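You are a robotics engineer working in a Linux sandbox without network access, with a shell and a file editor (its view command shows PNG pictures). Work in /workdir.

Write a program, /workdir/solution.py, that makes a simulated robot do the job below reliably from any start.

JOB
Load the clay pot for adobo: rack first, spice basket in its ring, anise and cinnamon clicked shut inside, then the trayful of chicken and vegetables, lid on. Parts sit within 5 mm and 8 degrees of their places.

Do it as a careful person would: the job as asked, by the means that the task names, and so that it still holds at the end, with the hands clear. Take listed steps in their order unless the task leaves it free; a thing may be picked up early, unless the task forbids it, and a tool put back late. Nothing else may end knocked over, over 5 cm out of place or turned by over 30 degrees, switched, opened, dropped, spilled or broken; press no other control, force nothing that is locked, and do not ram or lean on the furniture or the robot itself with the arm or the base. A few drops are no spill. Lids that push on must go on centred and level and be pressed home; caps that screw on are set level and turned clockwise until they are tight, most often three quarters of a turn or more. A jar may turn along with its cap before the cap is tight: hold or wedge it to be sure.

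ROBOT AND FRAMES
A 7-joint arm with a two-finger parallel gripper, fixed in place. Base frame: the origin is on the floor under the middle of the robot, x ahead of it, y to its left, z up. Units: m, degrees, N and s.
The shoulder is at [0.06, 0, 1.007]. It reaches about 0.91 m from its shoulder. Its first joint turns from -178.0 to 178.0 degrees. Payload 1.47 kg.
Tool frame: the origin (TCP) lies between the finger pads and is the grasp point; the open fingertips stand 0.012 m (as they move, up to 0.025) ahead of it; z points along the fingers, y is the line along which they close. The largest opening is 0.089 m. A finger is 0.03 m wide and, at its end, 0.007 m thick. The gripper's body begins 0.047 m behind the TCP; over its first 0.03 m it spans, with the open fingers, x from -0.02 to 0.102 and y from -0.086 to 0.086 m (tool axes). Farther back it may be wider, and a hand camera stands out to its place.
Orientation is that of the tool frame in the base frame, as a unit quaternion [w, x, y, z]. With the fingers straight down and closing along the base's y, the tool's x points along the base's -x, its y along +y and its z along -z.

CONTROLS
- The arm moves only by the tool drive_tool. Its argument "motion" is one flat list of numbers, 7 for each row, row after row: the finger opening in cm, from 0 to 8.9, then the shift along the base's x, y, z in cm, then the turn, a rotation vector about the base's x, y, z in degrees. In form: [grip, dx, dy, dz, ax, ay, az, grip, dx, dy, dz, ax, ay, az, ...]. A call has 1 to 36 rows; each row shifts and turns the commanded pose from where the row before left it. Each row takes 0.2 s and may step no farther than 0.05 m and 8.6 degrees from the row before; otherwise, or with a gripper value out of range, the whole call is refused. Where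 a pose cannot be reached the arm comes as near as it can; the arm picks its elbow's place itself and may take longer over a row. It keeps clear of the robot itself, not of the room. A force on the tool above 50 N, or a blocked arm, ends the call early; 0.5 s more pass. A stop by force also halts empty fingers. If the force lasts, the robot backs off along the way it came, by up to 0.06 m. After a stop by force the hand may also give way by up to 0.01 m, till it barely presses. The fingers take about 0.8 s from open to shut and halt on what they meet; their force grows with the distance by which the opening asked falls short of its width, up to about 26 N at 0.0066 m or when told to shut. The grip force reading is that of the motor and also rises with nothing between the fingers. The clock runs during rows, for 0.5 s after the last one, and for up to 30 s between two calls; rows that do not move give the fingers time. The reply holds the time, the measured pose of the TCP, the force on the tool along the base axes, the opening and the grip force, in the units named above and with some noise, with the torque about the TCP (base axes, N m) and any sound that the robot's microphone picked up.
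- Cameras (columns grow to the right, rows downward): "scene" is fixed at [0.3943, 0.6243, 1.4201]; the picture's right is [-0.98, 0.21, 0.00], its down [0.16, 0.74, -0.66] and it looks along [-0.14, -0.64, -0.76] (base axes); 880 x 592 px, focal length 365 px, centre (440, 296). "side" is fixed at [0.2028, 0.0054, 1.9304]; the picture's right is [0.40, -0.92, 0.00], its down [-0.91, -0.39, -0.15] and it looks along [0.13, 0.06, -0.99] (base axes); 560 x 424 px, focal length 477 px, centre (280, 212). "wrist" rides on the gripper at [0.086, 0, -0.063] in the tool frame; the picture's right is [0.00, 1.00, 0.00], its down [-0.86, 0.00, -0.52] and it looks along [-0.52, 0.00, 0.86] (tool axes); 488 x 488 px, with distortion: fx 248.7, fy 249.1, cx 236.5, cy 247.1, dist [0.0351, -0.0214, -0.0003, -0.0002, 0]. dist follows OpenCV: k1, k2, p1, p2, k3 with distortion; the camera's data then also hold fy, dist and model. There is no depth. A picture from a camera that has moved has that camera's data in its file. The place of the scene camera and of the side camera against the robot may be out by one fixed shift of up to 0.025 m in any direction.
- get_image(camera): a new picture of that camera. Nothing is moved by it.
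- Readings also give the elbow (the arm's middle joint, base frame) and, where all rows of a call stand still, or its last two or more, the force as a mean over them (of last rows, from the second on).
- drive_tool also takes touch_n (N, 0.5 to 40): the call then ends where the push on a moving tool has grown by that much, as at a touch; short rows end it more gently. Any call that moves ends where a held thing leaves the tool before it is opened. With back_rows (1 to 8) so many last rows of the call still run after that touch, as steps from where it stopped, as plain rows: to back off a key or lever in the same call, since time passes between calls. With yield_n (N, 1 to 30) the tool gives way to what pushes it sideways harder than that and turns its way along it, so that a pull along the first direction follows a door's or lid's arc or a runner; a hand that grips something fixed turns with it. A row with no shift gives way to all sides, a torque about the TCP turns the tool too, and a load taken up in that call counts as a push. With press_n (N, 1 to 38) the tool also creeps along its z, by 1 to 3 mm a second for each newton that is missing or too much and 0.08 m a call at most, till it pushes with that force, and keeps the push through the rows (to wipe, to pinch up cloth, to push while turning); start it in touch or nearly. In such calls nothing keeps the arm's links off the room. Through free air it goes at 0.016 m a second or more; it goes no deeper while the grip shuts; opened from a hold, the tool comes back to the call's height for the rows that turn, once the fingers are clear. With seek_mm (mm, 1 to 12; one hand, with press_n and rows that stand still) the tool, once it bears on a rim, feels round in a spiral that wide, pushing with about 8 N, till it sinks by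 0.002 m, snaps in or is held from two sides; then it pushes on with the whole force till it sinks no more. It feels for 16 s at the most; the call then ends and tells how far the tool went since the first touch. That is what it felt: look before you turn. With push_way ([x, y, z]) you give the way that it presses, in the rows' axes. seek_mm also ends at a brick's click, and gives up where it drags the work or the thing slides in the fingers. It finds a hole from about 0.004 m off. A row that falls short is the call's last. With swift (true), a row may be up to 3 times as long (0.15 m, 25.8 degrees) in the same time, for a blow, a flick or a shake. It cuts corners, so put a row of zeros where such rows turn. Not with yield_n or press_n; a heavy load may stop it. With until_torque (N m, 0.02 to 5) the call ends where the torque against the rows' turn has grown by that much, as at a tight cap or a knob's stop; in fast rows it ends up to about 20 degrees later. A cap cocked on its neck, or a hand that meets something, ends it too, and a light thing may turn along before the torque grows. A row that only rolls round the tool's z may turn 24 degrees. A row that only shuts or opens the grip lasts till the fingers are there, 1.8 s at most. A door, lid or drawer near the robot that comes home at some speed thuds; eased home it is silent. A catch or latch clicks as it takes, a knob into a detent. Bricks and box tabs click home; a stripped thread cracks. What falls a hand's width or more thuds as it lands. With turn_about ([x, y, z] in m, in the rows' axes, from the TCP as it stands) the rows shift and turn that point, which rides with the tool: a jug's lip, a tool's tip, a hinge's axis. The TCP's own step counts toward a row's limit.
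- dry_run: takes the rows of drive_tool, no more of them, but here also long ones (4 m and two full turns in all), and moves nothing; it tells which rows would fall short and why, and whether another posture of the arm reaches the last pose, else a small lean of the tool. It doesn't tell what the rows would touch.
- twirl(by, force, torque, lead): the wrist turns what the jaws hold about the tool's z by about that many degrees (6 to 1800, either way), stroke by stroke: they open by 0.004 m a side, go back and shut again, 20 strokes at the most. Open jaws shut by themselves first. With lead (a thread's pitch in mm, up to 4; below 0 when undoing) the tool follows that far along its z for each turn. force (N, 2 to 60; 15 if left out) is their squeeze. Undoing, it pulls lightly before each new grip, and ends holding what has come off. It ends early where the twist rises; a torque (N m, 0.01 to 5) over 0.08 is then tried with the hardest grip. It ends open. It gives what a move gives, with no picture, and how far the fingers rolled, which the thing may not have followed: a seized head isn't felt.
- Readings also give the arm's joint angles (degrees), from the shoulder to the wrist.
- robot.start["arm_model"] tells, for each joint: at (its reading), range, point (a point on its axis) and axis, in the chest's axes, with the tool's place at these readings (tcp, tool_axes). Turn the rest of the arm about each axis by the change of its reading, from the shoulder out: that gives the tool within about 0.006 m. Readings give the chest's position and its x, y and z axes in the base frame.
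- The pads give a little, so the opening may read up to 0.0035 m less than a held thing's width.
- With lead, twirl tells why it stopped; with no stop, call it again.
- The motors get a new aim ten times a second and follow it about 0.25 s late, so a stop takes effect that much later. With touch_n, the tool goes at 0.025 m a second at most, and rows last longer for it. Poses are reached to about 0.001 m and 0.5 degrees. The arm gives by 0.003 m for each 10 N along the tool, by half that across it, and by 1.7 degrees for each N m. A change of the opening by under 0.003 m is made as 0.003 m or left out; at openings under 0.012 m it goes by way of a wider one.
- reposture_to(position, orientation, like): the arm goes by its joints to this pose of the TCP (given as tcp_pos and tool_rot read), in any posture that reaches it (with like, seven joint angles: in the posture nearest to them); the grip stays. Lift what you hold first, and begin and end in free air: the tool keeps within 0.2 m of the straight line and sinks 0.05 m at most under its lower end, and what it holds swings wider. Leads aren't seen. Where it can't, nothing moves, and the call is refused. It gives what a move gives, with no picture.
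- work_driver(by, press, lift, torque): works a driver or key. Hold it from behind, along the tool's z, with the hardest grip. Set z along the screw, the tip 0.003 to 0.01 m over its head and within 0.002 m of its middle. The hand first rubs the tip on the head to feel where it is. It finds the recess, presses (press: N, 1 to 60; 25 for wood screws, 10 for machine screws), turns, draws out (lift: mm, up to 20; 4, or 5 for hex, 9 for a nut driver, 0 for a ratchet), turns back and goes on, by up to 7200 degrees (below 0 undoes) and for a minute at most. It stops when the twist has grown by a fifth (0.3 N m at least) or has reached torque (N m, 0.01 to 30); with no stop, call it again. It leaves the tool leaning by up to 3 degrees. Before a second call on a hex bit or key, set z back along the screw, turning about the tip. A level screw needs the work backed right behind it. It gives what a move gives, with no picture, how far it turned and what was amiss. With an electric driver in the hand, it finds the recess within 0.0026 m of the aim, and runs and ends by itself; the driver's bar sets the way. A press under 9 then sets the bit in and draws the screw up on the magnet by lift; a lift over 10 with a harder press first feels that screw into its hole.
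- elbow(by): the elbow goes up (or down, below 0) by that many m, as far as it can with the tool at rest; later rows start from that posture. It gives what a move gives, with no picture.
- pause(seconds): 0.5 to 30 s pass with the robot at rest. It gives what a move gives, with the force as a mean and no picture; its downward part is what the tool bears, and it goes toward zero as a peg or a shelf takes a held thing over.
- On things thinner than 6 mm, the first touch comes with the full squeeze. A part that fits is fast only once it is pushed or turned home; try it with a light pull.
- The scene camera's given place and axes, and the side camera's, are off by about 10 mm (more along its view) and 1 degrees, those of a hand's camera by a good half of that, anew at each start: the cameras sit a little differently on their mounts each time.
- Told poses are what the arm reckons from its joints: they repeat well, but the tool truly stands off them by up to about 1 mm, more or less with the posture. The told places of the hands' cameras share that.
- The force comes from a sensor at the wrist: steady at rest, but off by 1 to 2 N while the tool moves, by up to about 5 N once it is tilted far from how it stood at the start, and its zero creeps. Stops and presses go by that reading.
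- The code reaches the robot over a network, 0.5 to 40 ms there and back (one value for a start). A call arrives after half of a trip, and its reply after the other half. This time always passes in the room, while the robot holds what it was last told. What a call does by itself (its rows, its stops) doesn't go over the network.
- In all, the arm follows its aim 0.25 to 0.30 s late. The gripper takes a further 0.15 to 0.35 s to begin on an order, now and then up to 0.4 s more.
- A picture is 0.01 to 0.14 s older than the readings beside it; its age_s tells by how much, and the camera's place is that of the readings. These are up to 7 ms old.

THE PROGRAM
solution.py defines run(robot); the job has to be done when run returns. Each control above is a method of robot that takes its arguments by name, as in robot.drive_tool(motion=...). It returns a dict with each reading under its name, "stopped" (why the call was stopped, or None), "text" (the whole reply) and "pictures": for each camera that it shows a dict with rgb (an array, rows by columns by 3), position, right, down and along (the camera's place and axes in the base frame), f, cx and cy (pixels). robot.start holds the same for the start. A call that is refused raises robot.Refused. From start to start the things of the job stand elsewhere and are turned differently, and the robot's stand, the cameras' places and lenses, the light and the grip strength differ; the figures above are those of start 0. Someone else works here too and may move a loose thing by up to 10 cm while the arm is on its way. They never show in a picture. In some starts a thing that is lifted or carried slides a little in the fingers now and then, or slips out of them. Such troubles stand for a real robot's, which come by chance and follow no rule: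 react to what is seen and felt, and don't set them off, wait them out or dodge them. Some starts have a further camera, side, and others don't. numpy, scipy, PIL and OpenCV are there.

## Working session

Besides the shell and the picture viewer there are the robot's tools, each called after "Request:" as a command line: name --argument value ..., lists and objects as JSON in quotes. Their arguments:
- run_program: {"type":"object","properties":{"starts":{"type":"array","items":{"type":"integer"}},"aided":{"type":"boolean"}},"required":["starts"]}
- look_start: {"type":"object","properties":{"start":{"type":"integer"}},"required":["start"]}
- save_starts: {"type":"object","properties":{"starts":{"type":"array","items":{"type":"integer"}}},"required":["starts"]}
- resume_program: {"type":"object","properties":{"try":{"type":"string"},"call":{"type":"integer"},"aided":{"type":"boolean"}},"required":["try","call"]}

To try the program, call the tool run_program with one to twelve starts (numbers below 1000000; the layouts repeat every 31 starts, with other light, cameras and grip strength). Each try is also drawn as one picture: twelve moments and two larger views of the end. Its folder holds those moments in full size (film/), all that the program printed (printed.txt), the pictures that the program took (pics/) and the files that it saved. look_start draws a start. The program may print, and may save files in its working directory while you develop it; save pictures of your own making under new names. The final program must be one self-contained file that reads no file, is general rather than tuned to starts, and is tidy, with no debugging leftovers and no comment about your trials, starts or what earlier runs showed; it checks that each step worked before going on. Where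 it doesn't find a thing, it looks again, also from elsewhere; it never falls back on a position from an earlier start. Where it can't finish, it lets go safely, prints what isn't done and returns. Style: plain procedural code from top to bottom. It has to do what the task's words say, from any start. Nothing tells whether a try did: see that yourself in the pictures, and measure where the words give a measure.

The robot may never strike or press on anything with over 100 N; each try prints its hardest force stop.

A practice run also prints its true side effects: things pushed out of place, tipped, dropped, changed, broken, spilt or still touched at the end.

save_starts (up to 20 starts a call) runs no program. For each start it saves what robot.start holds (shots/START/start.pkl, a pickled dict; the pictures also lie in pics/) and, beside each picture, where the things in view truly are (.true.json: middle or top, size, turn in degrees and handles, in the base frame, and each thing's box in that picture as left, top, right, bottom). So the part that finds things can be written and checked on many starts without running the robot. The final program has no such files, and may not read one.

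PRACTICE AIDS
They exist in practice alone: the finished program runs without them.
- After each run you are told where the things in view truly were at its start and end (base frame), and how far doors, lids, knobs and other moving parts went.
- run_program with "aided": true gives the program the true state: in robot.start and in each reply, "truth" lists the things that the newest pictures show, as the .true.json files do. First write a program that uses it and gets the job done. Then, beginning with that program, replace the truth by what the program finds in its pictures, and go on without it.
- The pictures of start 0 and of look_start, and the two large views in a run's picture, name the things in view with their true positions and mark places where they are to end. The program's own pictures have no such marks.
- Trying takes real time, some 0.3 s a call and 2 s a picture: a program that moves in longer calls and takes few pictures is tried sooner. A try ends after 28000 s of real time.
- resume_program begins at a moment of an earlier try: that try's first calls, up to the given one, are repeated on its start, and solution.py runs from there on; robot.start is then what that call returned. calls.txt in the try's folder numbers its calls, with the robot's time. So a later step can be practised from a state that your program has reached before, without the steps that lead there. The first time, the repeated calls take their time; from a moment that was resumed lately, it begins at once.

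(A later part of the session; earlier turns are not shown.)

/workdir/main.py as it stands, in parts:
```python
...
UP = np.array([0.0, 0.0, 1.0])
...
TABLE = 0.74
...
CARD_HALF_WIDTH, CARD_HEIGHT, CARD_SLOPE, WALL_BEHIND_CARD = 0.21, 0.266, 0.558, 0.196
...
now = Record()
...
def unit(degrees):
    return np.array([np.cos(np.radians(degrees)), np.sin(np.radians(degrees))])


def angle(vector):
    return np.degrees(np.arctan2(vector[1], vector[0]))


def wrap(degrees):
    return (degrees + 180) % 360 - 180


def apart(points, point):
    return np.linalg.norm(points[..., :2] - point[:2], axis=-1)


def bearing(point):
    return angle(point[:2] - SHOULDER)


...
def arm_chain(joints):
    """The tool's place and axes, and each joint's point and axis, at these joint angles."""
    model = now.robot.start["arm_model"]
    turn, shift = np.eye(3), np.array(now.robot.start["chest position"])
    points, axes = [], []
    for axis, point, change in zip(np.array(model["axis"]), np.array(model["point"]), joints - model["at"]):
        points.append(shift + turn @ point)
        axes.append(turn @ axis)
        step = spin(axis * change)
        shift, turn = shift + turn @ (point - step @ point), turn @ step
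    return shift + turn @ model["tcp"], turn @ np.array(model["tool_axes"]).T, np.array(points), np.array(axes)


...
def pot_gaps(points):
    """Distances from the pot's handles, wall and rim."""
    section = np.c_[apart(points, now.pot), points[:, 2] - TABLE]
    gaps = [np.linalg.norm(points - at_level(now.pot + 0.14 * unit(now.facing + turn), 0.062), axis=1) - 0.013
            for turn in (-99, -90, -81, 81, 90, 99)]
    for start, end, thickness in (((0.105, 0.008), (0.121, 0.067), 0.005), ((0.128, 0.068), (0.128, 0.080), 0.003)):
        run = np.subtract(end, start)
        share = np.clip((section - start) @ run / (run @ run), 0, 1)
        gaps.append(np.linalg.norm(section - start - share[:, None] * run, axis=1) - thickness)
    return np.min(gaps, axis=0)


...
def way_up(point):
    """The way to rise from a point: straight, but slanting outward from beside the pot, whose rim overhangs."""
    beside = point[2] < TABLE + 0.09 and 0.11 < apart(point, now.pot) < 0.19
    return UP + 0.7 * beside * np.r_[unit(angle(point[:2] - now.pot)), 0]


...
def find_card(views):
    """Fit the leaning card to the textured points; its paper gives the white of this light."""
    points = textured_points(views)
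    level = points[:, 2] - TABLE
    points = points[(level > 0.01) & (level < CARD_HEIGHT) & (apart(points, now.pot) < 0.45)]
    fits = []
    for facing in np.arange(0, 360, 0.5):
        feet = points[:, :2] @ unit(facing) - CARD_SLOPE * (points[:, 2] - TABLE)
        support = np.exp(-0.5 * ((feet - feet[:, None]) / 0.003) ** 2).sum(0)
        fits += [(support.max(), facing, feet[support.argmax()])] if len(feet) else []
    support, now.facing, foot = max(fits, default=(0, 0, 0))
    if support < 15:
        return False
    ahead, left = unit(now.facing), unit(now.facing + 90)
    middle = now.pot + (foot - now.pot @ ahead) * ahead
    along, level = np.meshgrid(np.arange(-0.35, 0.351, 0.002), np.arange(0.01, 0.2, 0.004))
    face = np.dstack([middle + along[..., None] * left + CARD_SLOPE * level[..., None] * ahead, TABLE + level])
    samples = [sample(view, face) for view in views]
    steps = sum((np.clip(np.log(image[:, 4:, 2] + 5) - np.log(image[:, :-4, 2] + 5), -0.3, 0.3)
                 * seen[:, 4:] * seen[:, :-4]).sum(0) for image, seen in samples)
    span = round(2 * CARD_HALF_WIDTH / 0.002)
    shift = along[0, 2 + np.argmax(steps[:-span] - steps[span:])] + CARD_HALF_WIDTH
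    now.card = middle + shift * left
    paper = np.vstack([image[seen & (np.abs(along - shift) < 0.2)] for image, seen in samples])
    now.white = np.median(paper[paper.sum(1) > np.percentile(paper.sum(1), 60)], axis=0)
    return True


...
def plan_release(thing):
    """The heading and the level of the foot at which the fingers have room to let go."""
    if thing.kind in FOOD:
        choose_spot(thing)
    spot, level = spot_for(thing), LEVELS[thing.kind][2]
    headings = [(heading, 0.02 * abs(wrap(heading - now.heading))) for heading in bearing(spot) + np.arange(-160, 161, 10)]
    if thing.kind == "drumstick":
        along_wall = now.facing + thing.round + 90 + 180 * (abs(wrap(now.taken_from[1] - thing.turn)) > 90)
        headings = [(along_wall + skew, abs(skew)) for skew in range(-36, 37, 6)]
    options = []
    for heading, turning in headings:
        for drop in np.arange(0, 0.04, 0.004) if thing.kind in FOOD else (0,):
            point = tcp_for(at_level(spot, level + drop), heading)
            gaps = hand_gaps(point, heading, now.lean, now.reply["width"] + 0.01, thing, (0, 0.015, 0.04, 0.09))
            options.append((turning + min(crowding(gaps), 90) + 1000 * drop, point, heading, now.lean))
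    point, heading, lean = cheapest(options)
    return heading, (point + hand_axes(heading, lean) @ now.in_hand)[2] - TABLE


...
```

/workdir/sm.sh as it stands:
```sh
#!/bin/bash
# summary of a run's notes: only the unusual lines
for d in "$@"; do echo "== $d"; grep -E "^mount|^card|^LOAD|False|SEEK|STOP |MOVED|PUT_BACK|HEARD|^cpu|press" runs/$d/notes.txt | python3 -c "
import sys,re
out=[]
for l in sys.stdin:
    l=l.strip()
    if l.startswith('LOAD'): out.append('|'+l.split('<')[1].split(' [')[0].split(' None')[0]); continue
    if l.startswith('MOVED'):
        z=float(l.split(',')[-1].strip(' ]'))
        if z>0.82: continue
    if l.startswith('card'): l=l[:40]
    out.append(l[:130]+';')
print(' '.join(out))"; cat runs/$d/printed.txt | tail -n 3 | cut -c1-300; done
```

Request:
run_program --starts '[0,1,2,3,4,5]' --aided true

```text
start 0: the program ran to its end; ended at 731 s after 424 calls; force stops 0; side effects: none; picture: runs/021_start0/film.png
truly, at the start (base frame, m): clay pot middle [0.404, 0.024, 0.781], turned -91.0 degrees; braising rack middle [0.642, -0.395, 0.753], turned 90.0 degrees; spice basket middle [0.645, 0.304, 0.763], turned 95.0 degrees; clay pot lid middle [0.402, -0.334, 0.767], turned 89.0 degrees; large star anise middle [0.593, 0.464, 0.748], turned -75.0 degrees; thick cinnamon quill middle [0.667, 0.468, 0.749], turned 93.0 degrees; plump drumstick middle [0.384, 0.268, 0.762], turned -35.0 degrees; plump drumstick middle [0.387, 0.341, 0.762], turned -28.0 degrees; large shiitake cap middle [0.345, 0.406, 0.755], turned -88.0 degrees; large shiitake cap middle [0.365, 0.472, 0.755], turned -18.0 degrees; small garlic head middle [0.419, 0.408, 0.763], turned -88.0 degrees; ginger chunk middle [0.488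, 0.311, 0.753], turned -59.0 degrees; red onion half middle [0.465, 0.465, 0.756], turned -58.0 degrees; spice basket lid middle [0.637, 0.394, 0.755], turned 95.0 degrees; yellow tray middle [0.408, 0.368, 0.747], turned -88.0 degrees
truly, at the end (base frame, m): clay pot middle [0.404, 0.024, 0.781], turned -91.0 degrees; braising rack middle [0.403, 0.025, 0.761], turned 89.0 degrees; spice basket middle [0.403, 0.024, 0.774], turned 91.0 degrees; clay pot lid middle [0.405, 0.026, 0.839], turned 88.0 degrees; large star anise middle [0.403, 0.026, 0.763], turned -60.0 degrees; thick cinnamon quill middle [0.401, 0.023, 0.773], turned 0.0 degrees; plump drumstick middle [0.345, 0.037, 0.773], turned 174.0 degrees; plump drumstick middle [0.465, 0.03, 0.773], turned 66.0 degrees; large shiitake cap middle [0.453, -0.03, 0.766], turned -35.0 degrees; large shiitake cap middle [0.366, -0.035, 0.766], turned -12.0 degrees; small garlic head middle [0.41, -0.045, 0.774], turned -82.0 degrees; ginger chunk middle [0.424, 0.095, 0.764], turned 8.0 degrees; red onion half middle [0.379, 0.088, 0.767], turned -32.0 degrees; spice basket lid middle [0.403, 0.024, 0.798], turned 104.0 degrees; leaflet middle [0.647, 0.015, 0.873], turned -90.0 degrees; yellow tray middle [0.407, 0.369, 0.747], turned -88.0 degrees

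start 1: the program ran to its end; ended at 676 s after 399 calls; force stops 0; side effects: none; picture: runs/021_start1/film.png
truly, at the start (base frame, m): clay pot middle [0.401, 0.006, 0.781], turned -91.0 degrees; braising rack middle [0.642, -0.395, 0.753], turned 90.0 degrees; spice basket middle [0.634, 0.335, 0.763], turned 88.0 degrees; clay pot lid middle [0.403, -0.306, 0.767], turned 179.0 degrees; large star anise middle [0.602, 0.499, 0.748], turned -82.0 degrees; thick cinnamon quill middle [0.676, 0.494, 0.749], turned 86.0 degrees; plump drumstick middle [0.386, 0.243, 0.762], turned -29.0 degrees; plump drumstick middle [0.382, 0.316, 0.762], turned -22.0 degrees; large shiitake cap middle [0.335, 0.377, 0.755], turned -83.0 degrees; large shiitake cap middle [0.348, 0.444, 0.755], turned -13.0 degrees; small garlic head middle [0.408, 0.386, 0.763], turned -83.0 degrees; ginger chunk middle [0.486, 0.295, 0.753], turned -54.0 degrees; red onion half middle [0.449, 0.446, 0.756], turned -53.0 degrees; spice basket lid middle [0.637, 0.425, 0.755], turned 88.0 degrees; yellow tray middle [0.401, 0.345, 0.747], turned -83.0 degrees; leaflet middle [0.647, 0.015, 0.873], turned -90.0 degrees
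truly, at the end (base frame, m): clay pot middle [0.401, 0.006, 0.781], turned -91.0 degrees; braising rack middle [0.4, 0.007, 0.761], turned 86.0 degrees; spice basket middle [0.4, 0.006, 0.774], turned 86.0 degrees; clay pot lid middle [0.4, 0.008, 0.839], turned -179.0 degrees; large star anise middle [0.399, 0.006, 0.763], turned -86.0 degrees; thick cinnamon quill middle [0.398, 0.005, 0.773], turned 37.0 degrees; plump drumstick middle [0.46, 0.011, 0.773], turned 68.0 degrees; plump drumstick middle [0.342, 0.02, 0.773], turned -132.0 degrees; large shiitake cap middle [0.361, -0.052, 0.766], turned -48.0 degrees; large shiitake cap middle [0.442, -0.047, 0.766], turned -6.0 degrees; small garlic head middle [0.406, -0.066, 0.774], turned -75.0 degrees; ginger chunk middle [0.42, 0.075, 0.764], turned 2.0 degrees; red onion half middle [0.376, 0.07, 0.767], turned -29.0 degrees; spice basket lid middle [0.4, 0.006, 0.798], turned 90.0 degrees; leaflet middle [0.647, 0.015, 0.873], turned -90.0 degrees; yellow tray middle [0.401, 0.345, 0.747], turned -83.0 degrees

start 2: the program ran to its end; ended at 627 s after 367 calls; force stops 0; side effects: none; picture: runs/021_start2/film.png
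truly, at the start (base frame, m): clay pot middle [0.409, 0.306, 0.781], turned -47.0 degrees; braising rack middle [0.847, 0.209, 0.753], turned -61.0 degrees; spice basket middle [0.362, 0.653, 0.763], turned 134.0 degrees; clay pot lid middle [0.655, 0.019, 0.767], turned 48.0 degrees; large star anise middle [0.221, 0.744, 0.748], turned -36.0 degrees; thick cinnamon quill middle [0.276, 0.794, 0.749], turned 132.0 degrees; plump drumstick middle [0.22, 0.454, 0.762], turned 7.0 degrees; plump drumstick middle [0.173, 0.51, 0.762], turned 14.0 degrees; large shiitake cap middle [0.099, 0.53, 0.755], turned -46.0 degrees; large shiitake cap middle [0.069, 0.592, 0.755], turned 24.0 degrees; small garlic head middle [0.152, 0.581, 0.763], turned -46.0 degrees; ginger chunk middle [0.269, 0.555, 0.753], turned -17.0 degrees; red onion half middle [0.149, 0.654, 0.756], turned -16.0 degrees; spice basket lid middle [0.299, 0.718, 0.755], turned 134.0 degrees; yellow tray middle [0.171, 0.544, 0.747], turned -46.0 degrees; leaflet middle [0.588, 0.468, 0.873], turned -45.0 degrees
truly, at the end (base frame, m): clay pot middle [0.409, 0.306, 0.781], turned -47.0 degrees; braising rack middle [0.41, 0.306, 0.761], turned -74.0 degrees; spice basket middle [0.409, 0.307, 0.774], turned 130.0 degrees; clay pot lid middle [0.409, 0.306, 0.839], turned 47.0 degrees; large star anise middle [0.409, 0.308, 0.763], turned -23.0 degrees; thick cinnamon quill middle [0.408, 0.308, 0.773], turned 69.0 degrees; plump drumstick middle [0.448, 0.351, 0.773], turned 114.0 degrees; plump drumstick middle [0.358, 0.274, 0.773], turned -86.0 degrees; large shiitake cap middle [0.423, 0.237, 0.766], turned 12.0 degrees; large shiitake cap middle [0.482, 0.3, 0.766], turned 31.0 degrees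; small garlic head middle [0.465, 0.258, 0.774], turned -31.0 degrees; ginger chunk middle [0.377, 0.369, 0.764], turned 52.0 degrees; red onion half middle [0.348, 0.334, 0.767], turned 22.0 degrees; spice basket lid middle [0.409, 0.307, 0.798], turned 134.0 degrees; leaflet middle [0.588, 0.468, 0.873], turned -45.0 degrees; yellow tray middle [0.171, 0.544, 0.747], turned -46.0 degrees

start 3: the program ran to its end; ended at 878 s after 511 calls; force stops 0; side effects: none; picture: runs/021_start3/film.png
truly, at the start (base frame, m): clay pot middle [0.412, 0.007, 0.781], turned -89.0 degrees; braising rack middle [0.63, -0.429, 0.753], turned 83.0 degrees; spice basket middle [0.63, 0.303, 0.763], turned 93.0 degrees; clay pot lid middle [0.377, -0.304, 0.767], turned 2.0 degrees; large star anise middle [0.583, 0.464, 0.748], turned -77.0 degrees; thick cinnamon quill middle [0.657, 0.466, 0.749], turned 91.0 degrees; plump drumstick middle [0.378, 0.259, 0.762], turned -39.0 degrees; plump drumstick middle [0.386, 0.332, 0.762], turned -32.0 degrees; large shiitake cap middle [0.349, 0.399, 0.755], turned -92.0 degrees; large shiitake cap middle [0.373, 0.464, 0.755], turned -22.0 degrees; small garlic head middle [0.422, 0.396, 0.763], turned -92.0 degrees; ginger chunk middle [0.484, 0.294, 0.753], turned -63.0 degrees; red onion half middle [0.473, 0.449, 0.756], turned -62.0 degrees; spice basket lid middle [0.625, 0.393, 0.755], turned 93.0 degrees; yellow tray middle [0.409, 0.357, 0.747], turned -92.0 degrees
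truly, at the end (base frame, m): clay pot middle [0.412, 0.007, 0.781], turned -89.0 degrees; braising rack middle [0.412, 0.008, 0.761], turned 81.0 degrees; spice basket middle [0.411, 0.008, 0.774], turned 96.0 degrees; clay pot lid middle [0.413, 0.007, 0.839], turned 8.0 degrees; large star anise middle [0.412, 0.008, 0.763], turned 163.0 degrees; thick cinnamon quill middle [0.41, 0.004, 0.775], turned 122.0 degrees; plump drumstick middle [0.471, 0.013, 0.773], turned 68.0 degrees; plump drumstick middle [0.351, 0.021, 0.773], turned -132.0 degrees; large shiitake cap middle [0.372, -0.05, 0.766], turned -37.0 degrees; large shiitake cap middle [0.456, -0.046, 0.766], turned 6.0 degrees; small garlic head middle [0.413, -0.06, 0.774], turned -92.0 degrees; ginger chunk middle [0.432, 0.076, 0.764], turned -5.0 degrees; red onion half middle [0.386, 0.072, 0.767], turned -38.0 degrees; spice basket lid middle [0.411, 0.008, 0.798], turned 90.0 degrees; leaflet middle [0.647, 0.015, 0.873], turned -90.0 degrees; yellow tray middle [0.408, 0.357, 0.747], turned -92.0 degrees

start 4: the program ran to its end; ended at 376 s after 212 calls; force stops 0; side effects: none; picture: runs/021_start4/film.png
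truly, at the start (base frame, m): clay pot middle [0.408, -0.137, 0.781], turned -90.0 degrees; braising rack middle [0.637, -0.534, 0.753], turned 93.0 degrees; spice basket middle [0.612, 0.168, 0.763], turned 95.0 degrees; clay pot lid middle [0.385, -0.495, 0.767], turned 175.0 degrees; large star anise middle [0.56, 0.327, 0.748], turned -75.0 degrees; thick cinnamon quill middle [0.634, 0.331, 0.749], turned 93.0 degrees; plump drumstick middle [0.359, 0.101, 0.762], turned -35.0 degrees; plump drumstick middle [0.362, 0.174, 0.762], turned -28.0 degrees; large shiitake cap middle [0.32, 0.239, 0.755], turned -88.0 degrees; large shiitake cap middle [0.34, 0.305, 0.755], turned -18.0 degrees; small garlic head middle [0.394, 0.241, 0.763], turned -88.0 degrees; ginger chunk middle [0.463, 0.143, 0.753], turned -59.0 degrees; red onion half middle [0.44, 0.297, 0.756], turned -58.0 degrees; spice basket lid middle [0.604, 0.257, 0.755], turned 95.0 degrees; yellow tray middle [0.383, 0.201, 0.747], turned -88.0 degrees
truly, at the end (base frame, m): clay pot middle [0.408, -0.137, 0.781], turned -90.0 degrees; braising rack middle [0.407, -0.137, 0.761], turned 74.0 degrees; spice basket middle [0.406, -0.137, 0.774], turned 97.0 degrees; clay pot lid middle [0.385, -0.495, 0.767], turned 175.0 degrees; large star anise middle [0.409, -0.136, 0.763], turned -70.0 degrees; thick cinnamon quill middle [0.495, 0.357, 0.745], turned -129.0 degrees; plump drumstick middle [0.359, 0.101, 0.762], turned -35.0 degrees; plump drumstick middle [0.362, 0.174, 0.762], turned -28.0 degrees; large shiitake cap middle [0.32, 0.239, 0.755], turned -88.0 degrees; large shiitake cap middle [0.34, 0.305, 0.755], turned -18.0 degrees; small garlic head middle [0.394, 0.241, 0.763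], turned -88.0 degrees; ginger chunk middle [0.463, 0.143, 0.753], turned -59.0 degrees; red onion half middle [0.441, 0.298, 0.756], turned -58.0 degrees; spice basket lid middle [0.604, 0.257, 0.755], turned 95.0 degrees; white tray middle [0.605, 0.243, 0.747], turned -85.0 degrees; yellow tray middle [0.383, 0.201, 0.747], turned -88.0 degrees
Stopped: there is no room for the hand. Not done: cinnamon, basket lid, drumstick, drumstick, shiitake, shiitake, onion, ginger, garlic, pot lid

start 5: the program ran to its end; ended at 649 s after 400 calls; force stops 0; side effects: none; picture: runs/021_start5/film.png
truly, at the start (base frame, m): clay pot middle [0.389, 0.269, 0.781], turned -45.0 degrees; braising rack middle [0.896, 0.098, 0.753], turned 49.0 degrees; spice basket middle [0.334, 0.619, 0.763], turned 129.0 degrees; clay pot lid middle [0.628, -0.025, 0.767], turned 130.0 degrees; large star anise middle [0.201, 0.721, 0.748], turned -41.0 degrees; thick cinnamon quill middle [0.259, 0.767, 0.749], turned 128.0 degrees; plump drumstick middle [0.177, 0.444, 0.762], turned 9.0 degrees; plump drumstick middle [0.128, 0.498, 0.762], turned 16.0 degrees; large shiitake cap middle [0.053, 0.516, 0.755], turned -44.0 degrees; large shiitake cap middle [0.021, 0.577, 0.755], turned 26.0 degrees; small garlic head middle [0.104, 0.569, 0.763], turned -44.0 degrees; ginger chunk middle [0.222, 0.546, 0.753], turned -15.0 degrees; red onion half middle [0.099, 0.642, 0.756], turned -14.0 degrees; spice basket lid middle [0.276, 0.689, 0.755], turned 129.0 degrees; yellow tray middle [0.125, 0.532, 0.747], turned -44.0 degrees; white tray middle [0.285, 0.678, 0.747], turned -51.0 degrees
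truly, at the end (base frame, m): clay pot middle [0.389, 0.269, 0.781], turned -45.0 degrees; braising rack middle [0.39, 0.27, 0.761], turned 52.0 degrees; spice basket middle [0.39, 0.269, 0.774], turned 133.0 degrees; clay pot lid middle [0.628, -0.025, 0.767], turned 130.0 degrees; large star anise middle [0.389, 0.272, 0.763], turned -35.0 degrees; thick cinnamon quill middle [0.391, 0.268, 0.773], turned 104.0 degrees; plump drumstick middle [0.427, 0.314, 0.774], turned -168.0 degrees; plump drumstick middle [0.338, 0.234, 0.773], turned -88.0 degrees; large shiitake cap middle [0.269, 0.35, 0.751], turned 6.0 degrees; large shiitake cap middle [0.457, 0.262, 0.766], turned 47.0 degrees; small garlic head middle [0.104, 0.569, 0.763], turned -44.0 degrees; ginger chunk middle [0.222, 0.546, 0.753], turned -15.0 degrees; red onion half middle [0.099, 0.642, 0.756], turned -14.0 degrees; spice basket lid middle [0.39, 0.269, 0.798], turned 126.0 degrees
Stopped: the shiitake was not found. Not done: shiitake, onion, ginger, garlic, pot lid
```

```bash
cd /workdir && ./sm.sh 021_start{0,1,2,3,4,5} | cut -c1-1500; grep -n "LOAD <cinn" -A80 runs/021_start4/notes.txt | cut -c1-190 | tail -60
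```

```text
== 021_start0
mount [-4.2 -1.1  0.4 -0.6  0.6  0.3] True err [0.1 0.3] dz 0 tilt 0; card True [0.5466 0.0128] 1.0 [179.5992 ; |rack |basket |anise |cinnamon |basket lid HEARD thud; STOP INJECTED DROP at [0.4682, 0.3919, 0.8808]; => put_in False; MOVED spice basket lid [0.638, 0.395, 0.755] [0.468, 0.391, 0.755]; HEARD snap; press (18,) {} t: 326.9 foot 0.0424 []; |drumstick |drumstick STOP INJECTED DROP at [0.3557, 0.2527, 0.872]; => put_in False; |shiitake |shiitake |onion |ginger |garlic |pot lid cpu 50;
== 021_start1
mount [-3.1 -1.9  0.6 -0.  -0.6  0.7] True err [-0.2 -0.1] dz 0 tilt 0; card True [0.5471 0.0159] 0.0 [198.13196; |rack |basket |anise |cinnamon |basket lid HEARD snap; press (18,) {} t: 285.0 foot 0.0443 []; |drumstick |drumstick |shiitake |shiitake |onion |ginger STOP INJECTED DROP at [0.4335, 0.1721, 0.8704]; => put_in False; MOVED ginger chunk [0.486, 0.295, 0.753] [0.459, 0.167, 0.749]; |garlic |pot lid cpu 46;
== 021_start2
mount [ 2.7  2.3 -0.7 -0.7 -0.6  0.4] True err [0.2 0.3] dz 0 tilt 0; card True [0.5161 0.3961] 45.0 [176.0266; |rack |basket |anise |cinnamon |basket lid HEARD snap; press (18,) {} t: 277.2 foot 0.0448 []; |drumstick |drumstick |shiitake |shiitake |onion |ginger |garlic |pot lid cpu 43;
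== 021_start3
mount [ 0.2 -2.5 -5.5 -0.2 -0.5  0.4] True err [-0.1  0.9] dz 0 tilt 0; card True [0.5455 0.0168] 359.5 [185.736; |rack |basket |anise STOP INJECTED DROP at [0.4425, 0.3795, 0.869]; => put_in False; MOVED large star anise [0.583, 0.464, 0.748] [0.466, 0.368, 0.748]; |cinnamon HEARD thud; STOP INJECTED DROP at [0.5936, 0.4667, 0.873]; => put_in False; MOVED thick cinnamon quill [0.656, 0.466, 0.749] [0.57, 0.467, 0.751]; => approach False; => approach False; => approach False; => approach False; => approach False; => approach False; => approach False; => approach False; |basket lid HEARD snap; press (18,) {} t: 473.6 foot 0.0449 []; |drumstick |drumstick STOP INJECTED DROP at [0.358, 0.2733, 0.8716]; => put_in False; |shiitake |shiitake |onion |ginger |garlic |pot lid cpu 59;
== 021_start4
mount [-6.3  3.3  5.5 -0.8  0.  -0.4] True err [-0.3 -0.3] dz 0 tilt 0; card True [ 0.5435 -0.1382] 0.5 [168.070; |rack |basket |anise |cinnamon HEARD thud; STOP INJECTED DROP at [0.5228, 0.3316, 0.8693]; => put_in False; MOVED thick cinnamon quill [0.634, 0.331, 0.749] [0.495, 0.357, 0.745]; => approach False; => approach False; => approach False; => approach False; => approach False; => approach False; => approach False; => approach False; => approach False; => approach False; => approach False; cpu 34;
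Stopped: there is no room for the hand. Not done: cinnamon, basket lid, drumstick, drumstick, shiitake, shiitake, onion, ginger, garlic, pot lid
== 021_start5
mount [ 0.6 -2.5  2.6 -0.4  0.5 -0.5] True err [-0.3 -0.8] dz 0 tilt 0; card True [0.4824 0.3607] 45.5 [179.5786; |rack |basket |anise |cinnamon |basket lid HEARD snap; press (18,) {} t: 284.9 foot 0.0442 []; |drumstick |drumstick |shiitake |shiitake STOP INJECTED DROP at [0.2504, 0.3362, 0.8694]; => put_in False; SEEK <shiitake None>; => approach False; SEEK <shiitake None>; => seek False; cpu 55;
Stopped: the shiitake was not found. Not done: shiitake, onion, ginger, garlic, pot lid
188- => put_in False
189- move [0.5231 0.3319 0.9   ]  off [-0.4 -0.4 -0.2] F [0.1, 0.1, -0.5] w 0.0365 [  36   22    0   99    0   59 -135] 231.7 
190- move [0.4394 0.3308 0.92  ]  off [ 0.6  0.1 -0.4] F [0.5, 0.4, -0.3] w 0.0365 [  39    9    2  114    0   57 -130] 233.2 
191- move [ 0.3604 -0.1191  0.9932] -21.63 18  off [-0.  -0.1 -0.2] F [0.1, 0.1, -0.2] w 0.0365 [-21 -46   0 156   0  52   0] 237.8 
192- move [ 0.3604 -0.1191  0.9932] -21.63 18  off [-0.2  0.3  0.2] F [0.1, 0.1, -0.3] w 0.0888 [-21 -46   0 156  -1  52   1] 241.7 
193- MOVED thick cinnamon quill [0.634, 0.331, 0.749] [0.495, 0.357, 0.745]
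194- find view27 0.12 <pot [ 0.4073 -0.1374] s0.83> err [-0.7 -0.4] dz 0 tilt 0
195- move [ 0.3602 -0.1188  0.9934]  off [ 0.2 -0.1  0.1] F [-0.1, -0.1, -0.3] w 0.0888 [-21 -46   0 156  -1  52   0] 243.2 
196- move [0.4396 0.3    0.92  ] 35.61 18  off [ 0.1 -0.2  0.2] F [0.0, 0.2, -0.4] w 0.0888 [ 38  -5   1 137  -1  30   4] 246.3 
197- move [0.4794 0.3004 0.9198] 35.61 18  off [-0.1  0.1  0. ] F [0.0, -0.1, -0.3] w 0.0888 [ 36   1  -1 130   0  31   0] 247.7 
198- find view28 0.19 <cinnamon [0.495  0.3573] 141 s0.65> err [0.  0.3] dz 0 tilt 90
199- APPROACH <cinnamon [0.495  0.3573] 141> () 0.012
200-  => plan_grasp <cinnamon [0.495  0.3573] 141> () ([0.495  0.3573 0.766 ],321,0)
201-  move [0.4396 0.3002 0.92  ]  off [ 0.1 -0.2 -0.3] F [0.3, 0.1, -0.6] w 0.0888 [ 37  -4   1 137  -2  30   5] 250.8 
202-  move [0.4391 0.3568 0.92  ] 321 0  off [-0.  -0.1 -0.1] F [0.3, 0.0, -0.3] w 0.0888 [ 41  12   3 110  -1  58  82] 254.3 
203-  move [0.495  0.3573 0.866 ] 321 0  off [-0.1  0.5 -0.7] F [0.1, 0.4, -0.4] w 0.0323 [ 38  24   1 103  -1  53  79] 258.2 
204-  find view29 0.015 <cinnamon [0.4921 0.3597] 142 s0.70> err [-2.9  2.7] dz 0 tilt 90
205-  move [0.4921 0.3597 0.806 ] {'step': 0.004, 'touch_n': 6} off [-0.  -0.6 -0.1] F [0.1, 0.2, -0.7] w 0.0323 [ 40  29  -1 106   0  45  79] 262.5 
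206-  find view30 0.015 <cinnamon [0.4912 0.3604] 142 s0.70> err [-3.8  3.4] dz 0 tilt 90
207-  move [0.4912 0.3604 0.766 ] {'step': 0.004, 'touch_n': 4} off [ 0.4 -0.8 13.1] F [-0.1, 0.0, 0.6] w 0.0323 [ 40  32   0 106   1  42  78] 265.1 STOPPED
208- => approach False
209- APPROACH <cinnamon [0.4912 0.3604] 142> (321) 0.016
210-  => plan_grasp <cinnamon [0.4912 0.3604] 142> (321) ([0.4912 0.3604 0.766 ],338,0)
211-  move [0.4916 0.3596 0.86  ]  off [-1.   0.3  0. ] F [0.2, 0.2, -0.5] w 0.0323 [ 40  24  -1 104   0  53  78] 266.8 
212-  move [0.4912 0.3604 0.866 ] 338 0  off [ 0.8 -0.   0.4] F [0.4, 0.3, -0.3] w 0.0323 [ 38  24   2 103  -1  54  63] 268.4 
213-  find view31 0.015 <cinnamon [0.4937 0.3581] 141 s0.67> err [-1.3  1.1] dz 0 tilt 90
214-  move [0.4937 0.3581 0.806 ] {'step': 0.004, 'touch_n': 6} off [-0.8  0.4 -0.9] F [0.3, 0.0, -0.4] w 0.0323 [ 38  29   2 106  -1  45  63] 272.9 
215-  find view32 0.015 <cinnamon [0.4913 0.3595] 140 s0.61> err [-3.7  2.5] dz 0 tilt 90
216-  move [0.4913 0.3595 0.766 ] {'step': 0.004, 'touch_n': 4} off [ 1.1  0.3 12.8] F [0.3, 0.0, -0.1] w 0.0323 [ 38  32   2 106  -2  42  62] 275.5 STOPPED
217- => approach False
218- APPROACH <cinnamon [0.4913 0.3595] 140> (321,338) 0.02
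219-  => plan_grasp <cinnamon [0.4913 0.3595] 140> (321,338) ([0.4913 0.3595 0.766 ],304,0)
220-  move [0.4924 0.3598 0.86  ]  off [-0.4 -0.6  0.6] F [0.3, -0.2, -0.3] w 0.0323 [ 38  24   2 104  -1  52  63] 277.3 
221-  move [0.4913 0.3595 0.866 ] 304 0  off [-0.1  0.6  0.1] F [0.0, -0.2, -0.6] w 0.0323 [ 42  23  -3 103   2  53  95] 279.3 
222-  find view33 0.015 <cinnamon [0.4931 0.3601] 142 s0.76> err [-1.9  3.1] dz 0 tilt 90
223-  move [0.4931 0.3601 0.806 ] {'step': 0.004, 'touch_n': 6} off [-0.1 -0.1 -0.8] F [0.0, -0.2, -0.5] w 0.0323 [ 42  29  -3 106   2  45  94] 283.7 
224-  find view34 0.015 <cinnamon [0.4914 0.3611] 142 s0.81> err [-3.6  4.1] dz 0 tilt 90
225-  move [0.4914 0.3611 0.766 ] {'step': 0.004, 'touch_n': 4} off [ 0.3 -1.1 13. ] F [0.0, -0.5, 0.6] w 0.0323 [ 42  32  -3 106   2  42  95] 286.3 STOPPED
226- => approach False
227- APPROACH <cinnamon [0.4914 0.3611] 142> (321,338,304) 0.024
228-  => plan_grasp <cinnamon [0.4914 0.3611] 142> (321,338,304) ([0.4914 0.3611 0.766 ],330,0)
229-  move [0.4917 0.36   0.86  ]  off [ 0.  -0.2 -0.1] F [0.1, -0.1, -0.7] w 0.0323 [ 42  24  -3 104   2  52  95] 288.1 
230-  move [0.4914 0.3611 0.866 ] 330 0  off [ 0.3  0.8 -0.4] F [0.2, 0.2, -0.9] w 0.0323 [ 39  24   1 103  -1  54  71] 289.9 
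231-  find view35 0.015 <cinnamon [0.494 0.358] 141 s0.66> err [-1.  1.] dz 0 tilt 90
232-  move [0.494 0.358 0.806] {'step': 0.004, 'touch_n': 6} off [ 0.2 -1.2  0.3] F [0.2, 0.0, -0.5] w 0.0323 [ 38  29   1 106   0  45  70] 294.2 
233-  find view36 0.015 <cinnamon [0.491  0.3602] 142 s0.65> err [-4.   3.2] dz 0 tilt 90
234-  move [0.491  0.3602 0.766 ] {'step': 0.004, 'touch_n': 4} off [ 1.4 -0.7 13. ] F [-0.1, -0.2, -0.1] w 0.0323 [ 39  32   1 106  -1  42  70] 296.8 STOPPED
235- => approach False
236- APPROACH <cinnamon [0.491  0.3602] 142> (321,338,304,330) 0.028
237-  => plan_grasp <cinnamon [0.491  0.3602] 142> (321,338,304,330) ([0.491  0.3602 0.766 ],298,0)
238-  move [0.4924 0.3595 0.86  ]  off [-0.3  0.   0.4] F [0.4, 0.1, -0.8] w 0.0323 [ 39  24   1 104  -1  53  70] 298.6 
239-  move [0.491  0.3602 0.866 ] 298 0  off [ 0.2 -0.4 -0.7] F [0.3, 0.0, -0.5] w 0.0323 [ 43  24  -4 103   2  53 101] 300.6 
240-  find view37 0.015 <cinnamon [0.4932 0.36  ] 141 s0.69> err [-1.8  3. ] dz 0 tilt 90
241-  move [0.4932 0.36   0.806 ] {'step': 0.004, 'touch_n': 6} off [-1.1  0.2 -0.5] F [0.2, -0.1, -0.3] w 0.0323 [ 43  29  -4 105   2  46 100] 304.9 
242-  find view38 0.015 <cinnamon [0.4914 0.3614] 142 s0.69> err [-3.6  4.4] dz 0 tilt 90
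243-  move [0.4914 0.3614 0.766 ] {'step': 0.004, 'touch_n': 4} off [ 1.1 -0.5 12.9] F [0.2, -0.2, -0.1] w 0.0323 [ 42  32  -3 106   3  42 100] 307.5 STOPPED
244- => approach False
245- APPROACH <cinnamon [0.4914 0.3614] 142> (321,338,304,330,298) 0.032
246-  => plan_grasp <cinnamon [0.4914 0.3614] 142> (321,338,304,330,298) ([0.4914 0.3614 0.766 ],346,0)
247-  move [0.4925 0.3609 0.86  ]  off [-0.4 -0.4 -0.1] F [0.1, 0.2, -0.7] w 0.0323 [ 43  24  -4 103   2  52 101] 309.2 
```

```bash
cd /workdir && python3 - <<'EOF'
s=open('main.py').read()
def rep(a,b,n=1):
    global s
    assert s.count(a)==n,(a,s.count(a))
    s=s.replace(a,b)
rep('''    headings = [(heading, 0.02 * abs(wrap(heading - now.heading))) for heading in bearing(spot) + np.arange(-160, 161, 10)]
''','''    headings = [(way, 0.02 * abs(wrap(way - now.heading))) for way in bearing(spot) + np.arange(-160, 161, 10)]
''')
open('main.py','w').write(s)
import ast,collections
t=ast.parse(s)
defs=[n.name for n in t.body if isinstance(n,(ast.FunctionDef,ast.ClassDef))]
for n in t.body:
    if isinstance(n,ast.Assign):
        defs+=[x.id for tt in n.targets for x in ast.walk(tt) if isinstance(x,ast.Name)]
    if isinstance(n,(ast.Import,ast.ImportFrom)): defs+=[a.asname or a.name for a in n.names]
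use=collections.Counter(n.id for n in ast.walk(t) if isinstance(n,ast.Name) and isinstance(n.ctx,ast.Load))
print([d for d in defs if not use[d]])
for f in t.body:
    if isinstance(f,ast.FunctionDef):
        st={n.id for n in ast.walk(f) if isinstance(n,ast.Name) and isinstance(n.ctx,ast.Store)}|{a.arg for a in f.args.args}
        ld={n.id for n in ast.walk(f) if isinstance(n,ast.Name) and isinstance(n.ctx,ast.Load)}
        if st-ld-{'_'}: print(f.name, st-ld)
        if st & set(defs): print('shadow',f.name, st&set(defs))
EOF
grep -n "LOAD <shii" -A200 runs/021_start5/notes.txt | grep -v "^[0-9]*- *move" | cut -c1-170 | sed -n 14,70p; grep -c . runs/021_start3/notes.txt; grep -n "LOAD <cinn" -A140 runs/021_start3/notes.txt | grep -E "plan_grasp|STOPPED|close_on|seat"| cut -c1-170
```

```text
[]
shadow arm_chain {'shift'}
shadow pot_gaps {'run'}
shadow find_card {'shift'}
348-  spot [0.4607 0.2621] err [71.7 -6.9] dz 0 tilt 0
350-  SEAT <shiitake [0.0232 0.5753]> [0.4607 0.2621] 0.036
352-  => seat True foot 0.0362
354- => put_in True
355- IS_IN_PLACE <shiitake [0.4613 0.2622]>
357-  find view49 0.12 <pot [0.3888 0.2677] s0.70> err [-0.2 -1.3] dz 0 tilt 0
358-  spot [0.4596 0.2621] err [70.6 -6.9] dz 0 tilt 0
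359-  find view49 0.03 <shiitake [0.4578 0.2621] s0.57> err [0.8 0.1] dz 0 tilt 0
360- => is_in_place True
361:LOAD <shiitake [0.0544 0.515 ]>
362- APPROACH <shiitake [0.0544 0.515 ]> () 0.008
363-  => plan_grasp <shiitake [0.0544 0.515 ]> () ([0.0544 0.515  0.7696],80.63,0)
367-  find view50 0.015 <shiitake [0.0541 0.5159] s0.54> err [ 1.1 -0.1] dz 0 tilt 0
369-  find view51 0.015 <shiitake [0.0537 0.5138] s0.46> err [ 0.7 -2.2] dz 0 tilt 0
371- => approach True
372- => close_on <shiitake [0.0537 0.5138]> True
373- PUT_IN <shiitake [0.0537 0.5138]>
374-  => plan_release <shiitake [0.0537 0.5138]> (130,0.024)
378-  STOP INJECTED DROP at [0.2504, 0.3362, 0.8694]
381- => put_in False
386- find view52 0.12 <pot [0.3885 0.2671] s0.85> err [-0.5 -1.9] dz 0 tilt 0
388- find view53 0.19 <upturned shiitake [0.2544 0.4238] s0.16> err [-14.6  73.8] dz 0 tilt 0
389- find view53 0.19 <shiitake [0.2686 0.3497] s0.32> err [-0.4 -0.3] dz 0 tilt 0
393- find view54 0.19 <upturned shiitake [0.2704 0.3925] s0.18> err [ 1.4 42.5] dz 0 tilt 0
394- find view54 0.19 <shiitake [0.2685 0.3504] s0.31> err [-0.5  0.4] dz 0 tilt 0
395- SEEK <shiitake None>
396-  TAKE_STOCK <food tray [0.1271 0.5322] 135 s0.50>
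400-   find view55 0.12 <food tray [0.1271 0.5323] 135 s0.66> err [2.1 0.3] dz 0 tilt 0
401-   find view55 0.16 <onion [0.0998 0.6379] s0.89> err [ 0.8 -4.1] dz 0 tilt 0
402-   find view55 0.16 <upturned shiitake [0.2199 0.5439] s0.37> err [-49.1 193.9] dz 4 tilt 0
403-   find view55 0.16 <shiitake [0.2216 0.5477] s0.22> err [-47.4 197.7] dz 4 tilt 0
404-   find view55 0.16 <garlic [0.105  0.5664] s0.73> err [ 1.  -2.6] dz 0 tilt 0
405-   find view55 0.11 <ginger [0.221  0.5452] 144 s0.62> err [-1.  -0.8] dz 0 tilt 90
409-  find view56 0.19 <upturned shiitake [0.2554 0.4237] s0.17> err [-13.6  73.7] dz 0 tilt 0
410-  find view56 0.19 <shiitake [0.2685 0.3494] s0.33> err [-0.5 -0.6] dz 0 tilt 0
412-  find view57 0.19 <upturned shiitake [0.3318 0.4713] s0.14> err [ 62.8 121.3] dz 0 tilt 0
413-  find view57 0.19 <shiitake [0.267  0.3523] s0.39> err [-2.   2.3] dz 0 tilt 0
414- => seek True
415- APPROACH <shiitake [0.267  0.3523]> () 0.012
416-  => plan_grasp <shiitake [0.267  0.3523]> () ([0.2652 0.353  0.7676],-20.43,9)
420-  find view58 0.015 <upturned shiitake [0.2652 0.3532] s0.02> err [-3.8  3.2] dz 0 tilt 0
421-  find view58 0.015 <shiitake [0.2674 0.3516] s0.33> err [-1.6  1.6] dz 0 tilt 0
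422- => approach False
423- SEEK <shiitake None>
424-  TAKE_STOCK <food tray [0.1271 0.5323] 135 s0.50>
429-   find view59 0.12 <food tray [0.127  0.5324] 136 s0.65> err [2.  0.4] dz 0 tilt 0
430-   find view59 0.16 <onion [0.0999 0.6378] s0.87> err [ 0.9 -4.2] dz 0 tilt 0
431-   find view59 0.16 <upturned shiitake [0.2195 0.5447] s0.37> err [-49.5 194.7] dz 4 tilt 0
432-   find view59 0.16 <shiitake [0.2212 0.5464] s0.23> err [-47.8 196.4] dz 4 tilt 0
433-   find view59 0.16 <garlic [0.1051 0.5664] s0.72> err [ 1.1 -2.6] dz 0 tilt 0
434-   find view59 0.11 <ginger [0.2211 0.5455] 144 s0.61> err [-0.9 -0.5] dz 0 tilt 90
438-  find view60 0.19 <upturned shiitake [0.2548 0.4243] s0.17> err [-14.2  74.3] dz 0 tilt 0
439-  find view60 0.19 <shiitake [0.2684 0.3497] s0.27> err [-0.6 -0.3] dz 0 tilt 0
441-  find view61 0.19 <upturned shiitake [0.344  0.4631] s0.14> err [ 75.  113.1] dz 0 tilt 0
442-  find view61 0.19 <shiitake [0.2738 0.3152] s0.30> err [  4.8 -34.8] dz 0 tilt 0
446-  find view62 0.19 <upturned shiitake [0.5681 0.2071] s0.25> err [111.1 -54.9] dz -15 tilt 0
447-  find view62 0.19 <shiitake [0.2324 0.1475] s0.16> err [ -36.6 -202.5] dz 0 tilt 0
712
197-  => plan_grasp <cinnamon [0.6574 0.4662] 171> () ([0.6551 0.4666 0.7737],351,21)
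206- => close_on <cinnamon [0.656  0.4659] 171> True
213-  move [0.4461 0.4681 0.8735] 351 21  off [147.5  -1.4  -0.5] F [0.4, -0.4, 0.0] w 0.0099 [ 47  44  -2  73 -20  52  65] 270.1 STOPPED
227-  => plan_grasp <cinnamon [0.5686 0.4673] -3> () ([0.5686 0.4673 0.77  ],-3,0)
232-  move [0.5601 0.4669 0.77  ] {'step': 0.004, 'touch_n': 4} off [2.3 0.3 9.6] F [-0.4, -0.5, 0.6] w 0.0323 [46 57 -6 63  5 61 43] 307.4 STOPPED
235-  => plan_grasp <cinnamon [0.5601 0.4669] 3> (-3) ([0.5601 0.4669 0.77  ],19,0)
241-  move [0.5611 0.4677 0.77  ] {'step': 0.004, 'touch_n': 4} off [1.9 0.4 9.5] F [0.0, -0.8, 1.3] w 0.0323 [44 57 -1 62  2 61 23] 318.3 STOPPED
244-  => plan_grasp <cinnamon [0.5611 0.4677] -3> (-3,19) ([0.5611 0.4677 0.77  ],-11,0)
250-  move [0.5606 0.4667 0.77  ] {'step': 0.004, 'touch_n': 4} off [2.9 0.8 9.6] F [-0.5, -0.7, 1.0] w 0.0323 [46 57 -6 62  6 62 52] 329.4 STOPPED
253-  => plan_grasp <cinnamon [0.5606 0.4667]> (-3,19,-11) ([0.5606 0.4667 0.77  ],16,0)
259-  move [0.5603 0.4662 0.77  ] {'step': 0.004, 'touch_n': 4} off [1.6 0.7 9.6] F [0.3, -0.9, 1.1] w 0.0323 [43 56 -1 63  1 61 26] 340.4 STOPPED
262-  => plan_grasp <cinnamon [0.5603 0.4662] 9> (-3,19,-11,16) ([0.5603 0.4662 0.77  ],33,0)
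268-  move [0.5717 0.4666 0.77  ] {'step': 0.004, 'touch_n': 4} off [-0.5  0.3  9.7] F [0.3, -1.0, 0.7] w 0.0323 [41 58  2 59 -2 63 10] 350.8 STOPPED
271-  => plan_grasp <cinnamon [0.5717 0.4666] -3> (-3,19,-11,16,33) ([0.5717 0.4666 0.77  ],-27,0)
280-  move [0.5612 0.468  0.77  ] {'step': 0.004, 'touch_n': 4} off [2.4 0.3 9.4] F [-0.1, -0.8, 0.8] w 0.0323 [44 57 -2 62  2 62 69] 368.3 STOPPED
283-  => plan_grasp <cinnamon [0.5612 0.468 ] -3> (-3,19,-11,16,33) ([0.5612 0.468  0.77  ],-19,0)
289-  move [0.5608 0.4675 0.77  ] {'step': 0.004, 'touch_n': 4} off [2.1 0.1 9.5] F [0.4, -0.8, 0.8] w 0.0323 [43 57 -1 62  1 61 62] 378.9 STOPPED
292-  => plan_grasp <cinnamon [0.5608 0.4675]> (..) ([0.5608 0.4675 0.77  ],0,0)
298-  move [0.5608 0.4668 0.77  ] {'step': 0.004, 'touch_n': 4} off [2.2 0.9 9.8] F [-0.4, -0.9, 0.7] w 0.0323 [42 57  2 62 -2 61 44] 389.5 STOPPED
301-  => plan_grasp <cinnamon [0.5608 0.4668] 3> (..) ([0.5608 0.4668 0.77  ],27,0)
307-  move [0.5724 0.467  0.77  ] {'step': 0.004, 'touch_n': 4} off [-0.1 -0.4  1.6] F [0.6, -1.1, 0.9] w 0.0323 [39 60  7 59 -6 62 18] 400.6 STOPPED
310- => close_on <cinnamon [0.5724 0.467 ] -3> True
328-  => seat True foot 0.0468
```

```bash
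cd /workdir && python3 - <<'EOF'
s=open('main.py').read()
def rep(a,b,n=1):
    global s
    assert s.count(a)==n,(a,s.count(a))
    s=s.replace(a,b)
rep('''    beside = point[2] < TABLE + 0.09 and 0.11 < apart(point, now.pot) < 0.19
    return UP + 0.7 * beside * np.r_[unit(angle(point[:2] - now.pot)), 0]
''','''    if point[2] < TABLE + 0.09 and 0.11 < apart(point, now.pot) < 0.19:
        return UP + 0.7 * np.r_[unit(angle(point[:2] - now.pot)), 0]
    return UP
''')
rep('''    turn, shift = np.eye(3), np.array(now.robot.start["chest position"])''','''    turn, origin = np.eye(3), np.array(now.robot.start["chest position"])''')
rep('''        points.append(shift + turn @ point)''','''        points.append(origin + turn @ point)''')
rep('''        shift, turn = shift + turn @ (point - step @ point), turn @ step
    return shift + turn @ model''','''        origin, turn = origin + turn @ (point - step @ point), turn @ step
    return origin + turn @ model''')
rep('''        run = np.subtract(end, start)
        share = np.clip((section - start) @ run / (run @ run), 0, 1)
        gaps.append(np.linalg.norm(section - start - share[:, None] * run, axis=1) - thickness)''','''        side = np.subtract(end, start)
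        share = np.clip((section - start) @ side / (side @ side), 0, 1)
        gaps.append(np.linalg.norm(section - start - share[:, None] * side, axis=1) - thickness)''')
rep('''    shift = along[0, 2 + np.argmax(steps[:-span] - steps[span:])] + CARD_HALF_WIDTH
    now.card = middle + shift * left
    paper = np.vstack([image[seen & (np.abs(along - shift) < 0.2)] for image, seen in samples])''','''    aside = along[0, 2 + np.argmax(steps[:-span] - steps[span:])] + CARD_HALF_WIDTH
    now.card = middle + aside * left
    paper = np.vstack([image[seen & (np.abs(along - aside) < 0.2)] for image, seen in samples])''')
open('main.py','w').write(s)
EOF
grep -h "<knob" runs/02[01]_start*/notes.txt; grep -h "^cpu" runs/021_start*/notes.txt; cp main.py solution.py; python3 -m py_compile solution.py && echo ok
```

```text
  find view82 0.012 <knob [0.4049 0.0265] s0.57> err [-0.1  0.5] dz 0 tilt 0
  find view78 0.012 <knob [0.3995 0.0087] s0.66> err [-0.5  0.7] dz 0 tilt 0
  find view74 0.012 <knob [0.4086 0.3065] s0.58> err [-0.4  0.5] dz 0 tilt 0
  find view102 0.012 <knob [0.4116 0.0068] s0.58> err [-1.4 -0.2] dz 0 tilt 0
cpu 50
cpu 46
cpu 43
cpu 59
cpu 34
cpu 55
ok
```

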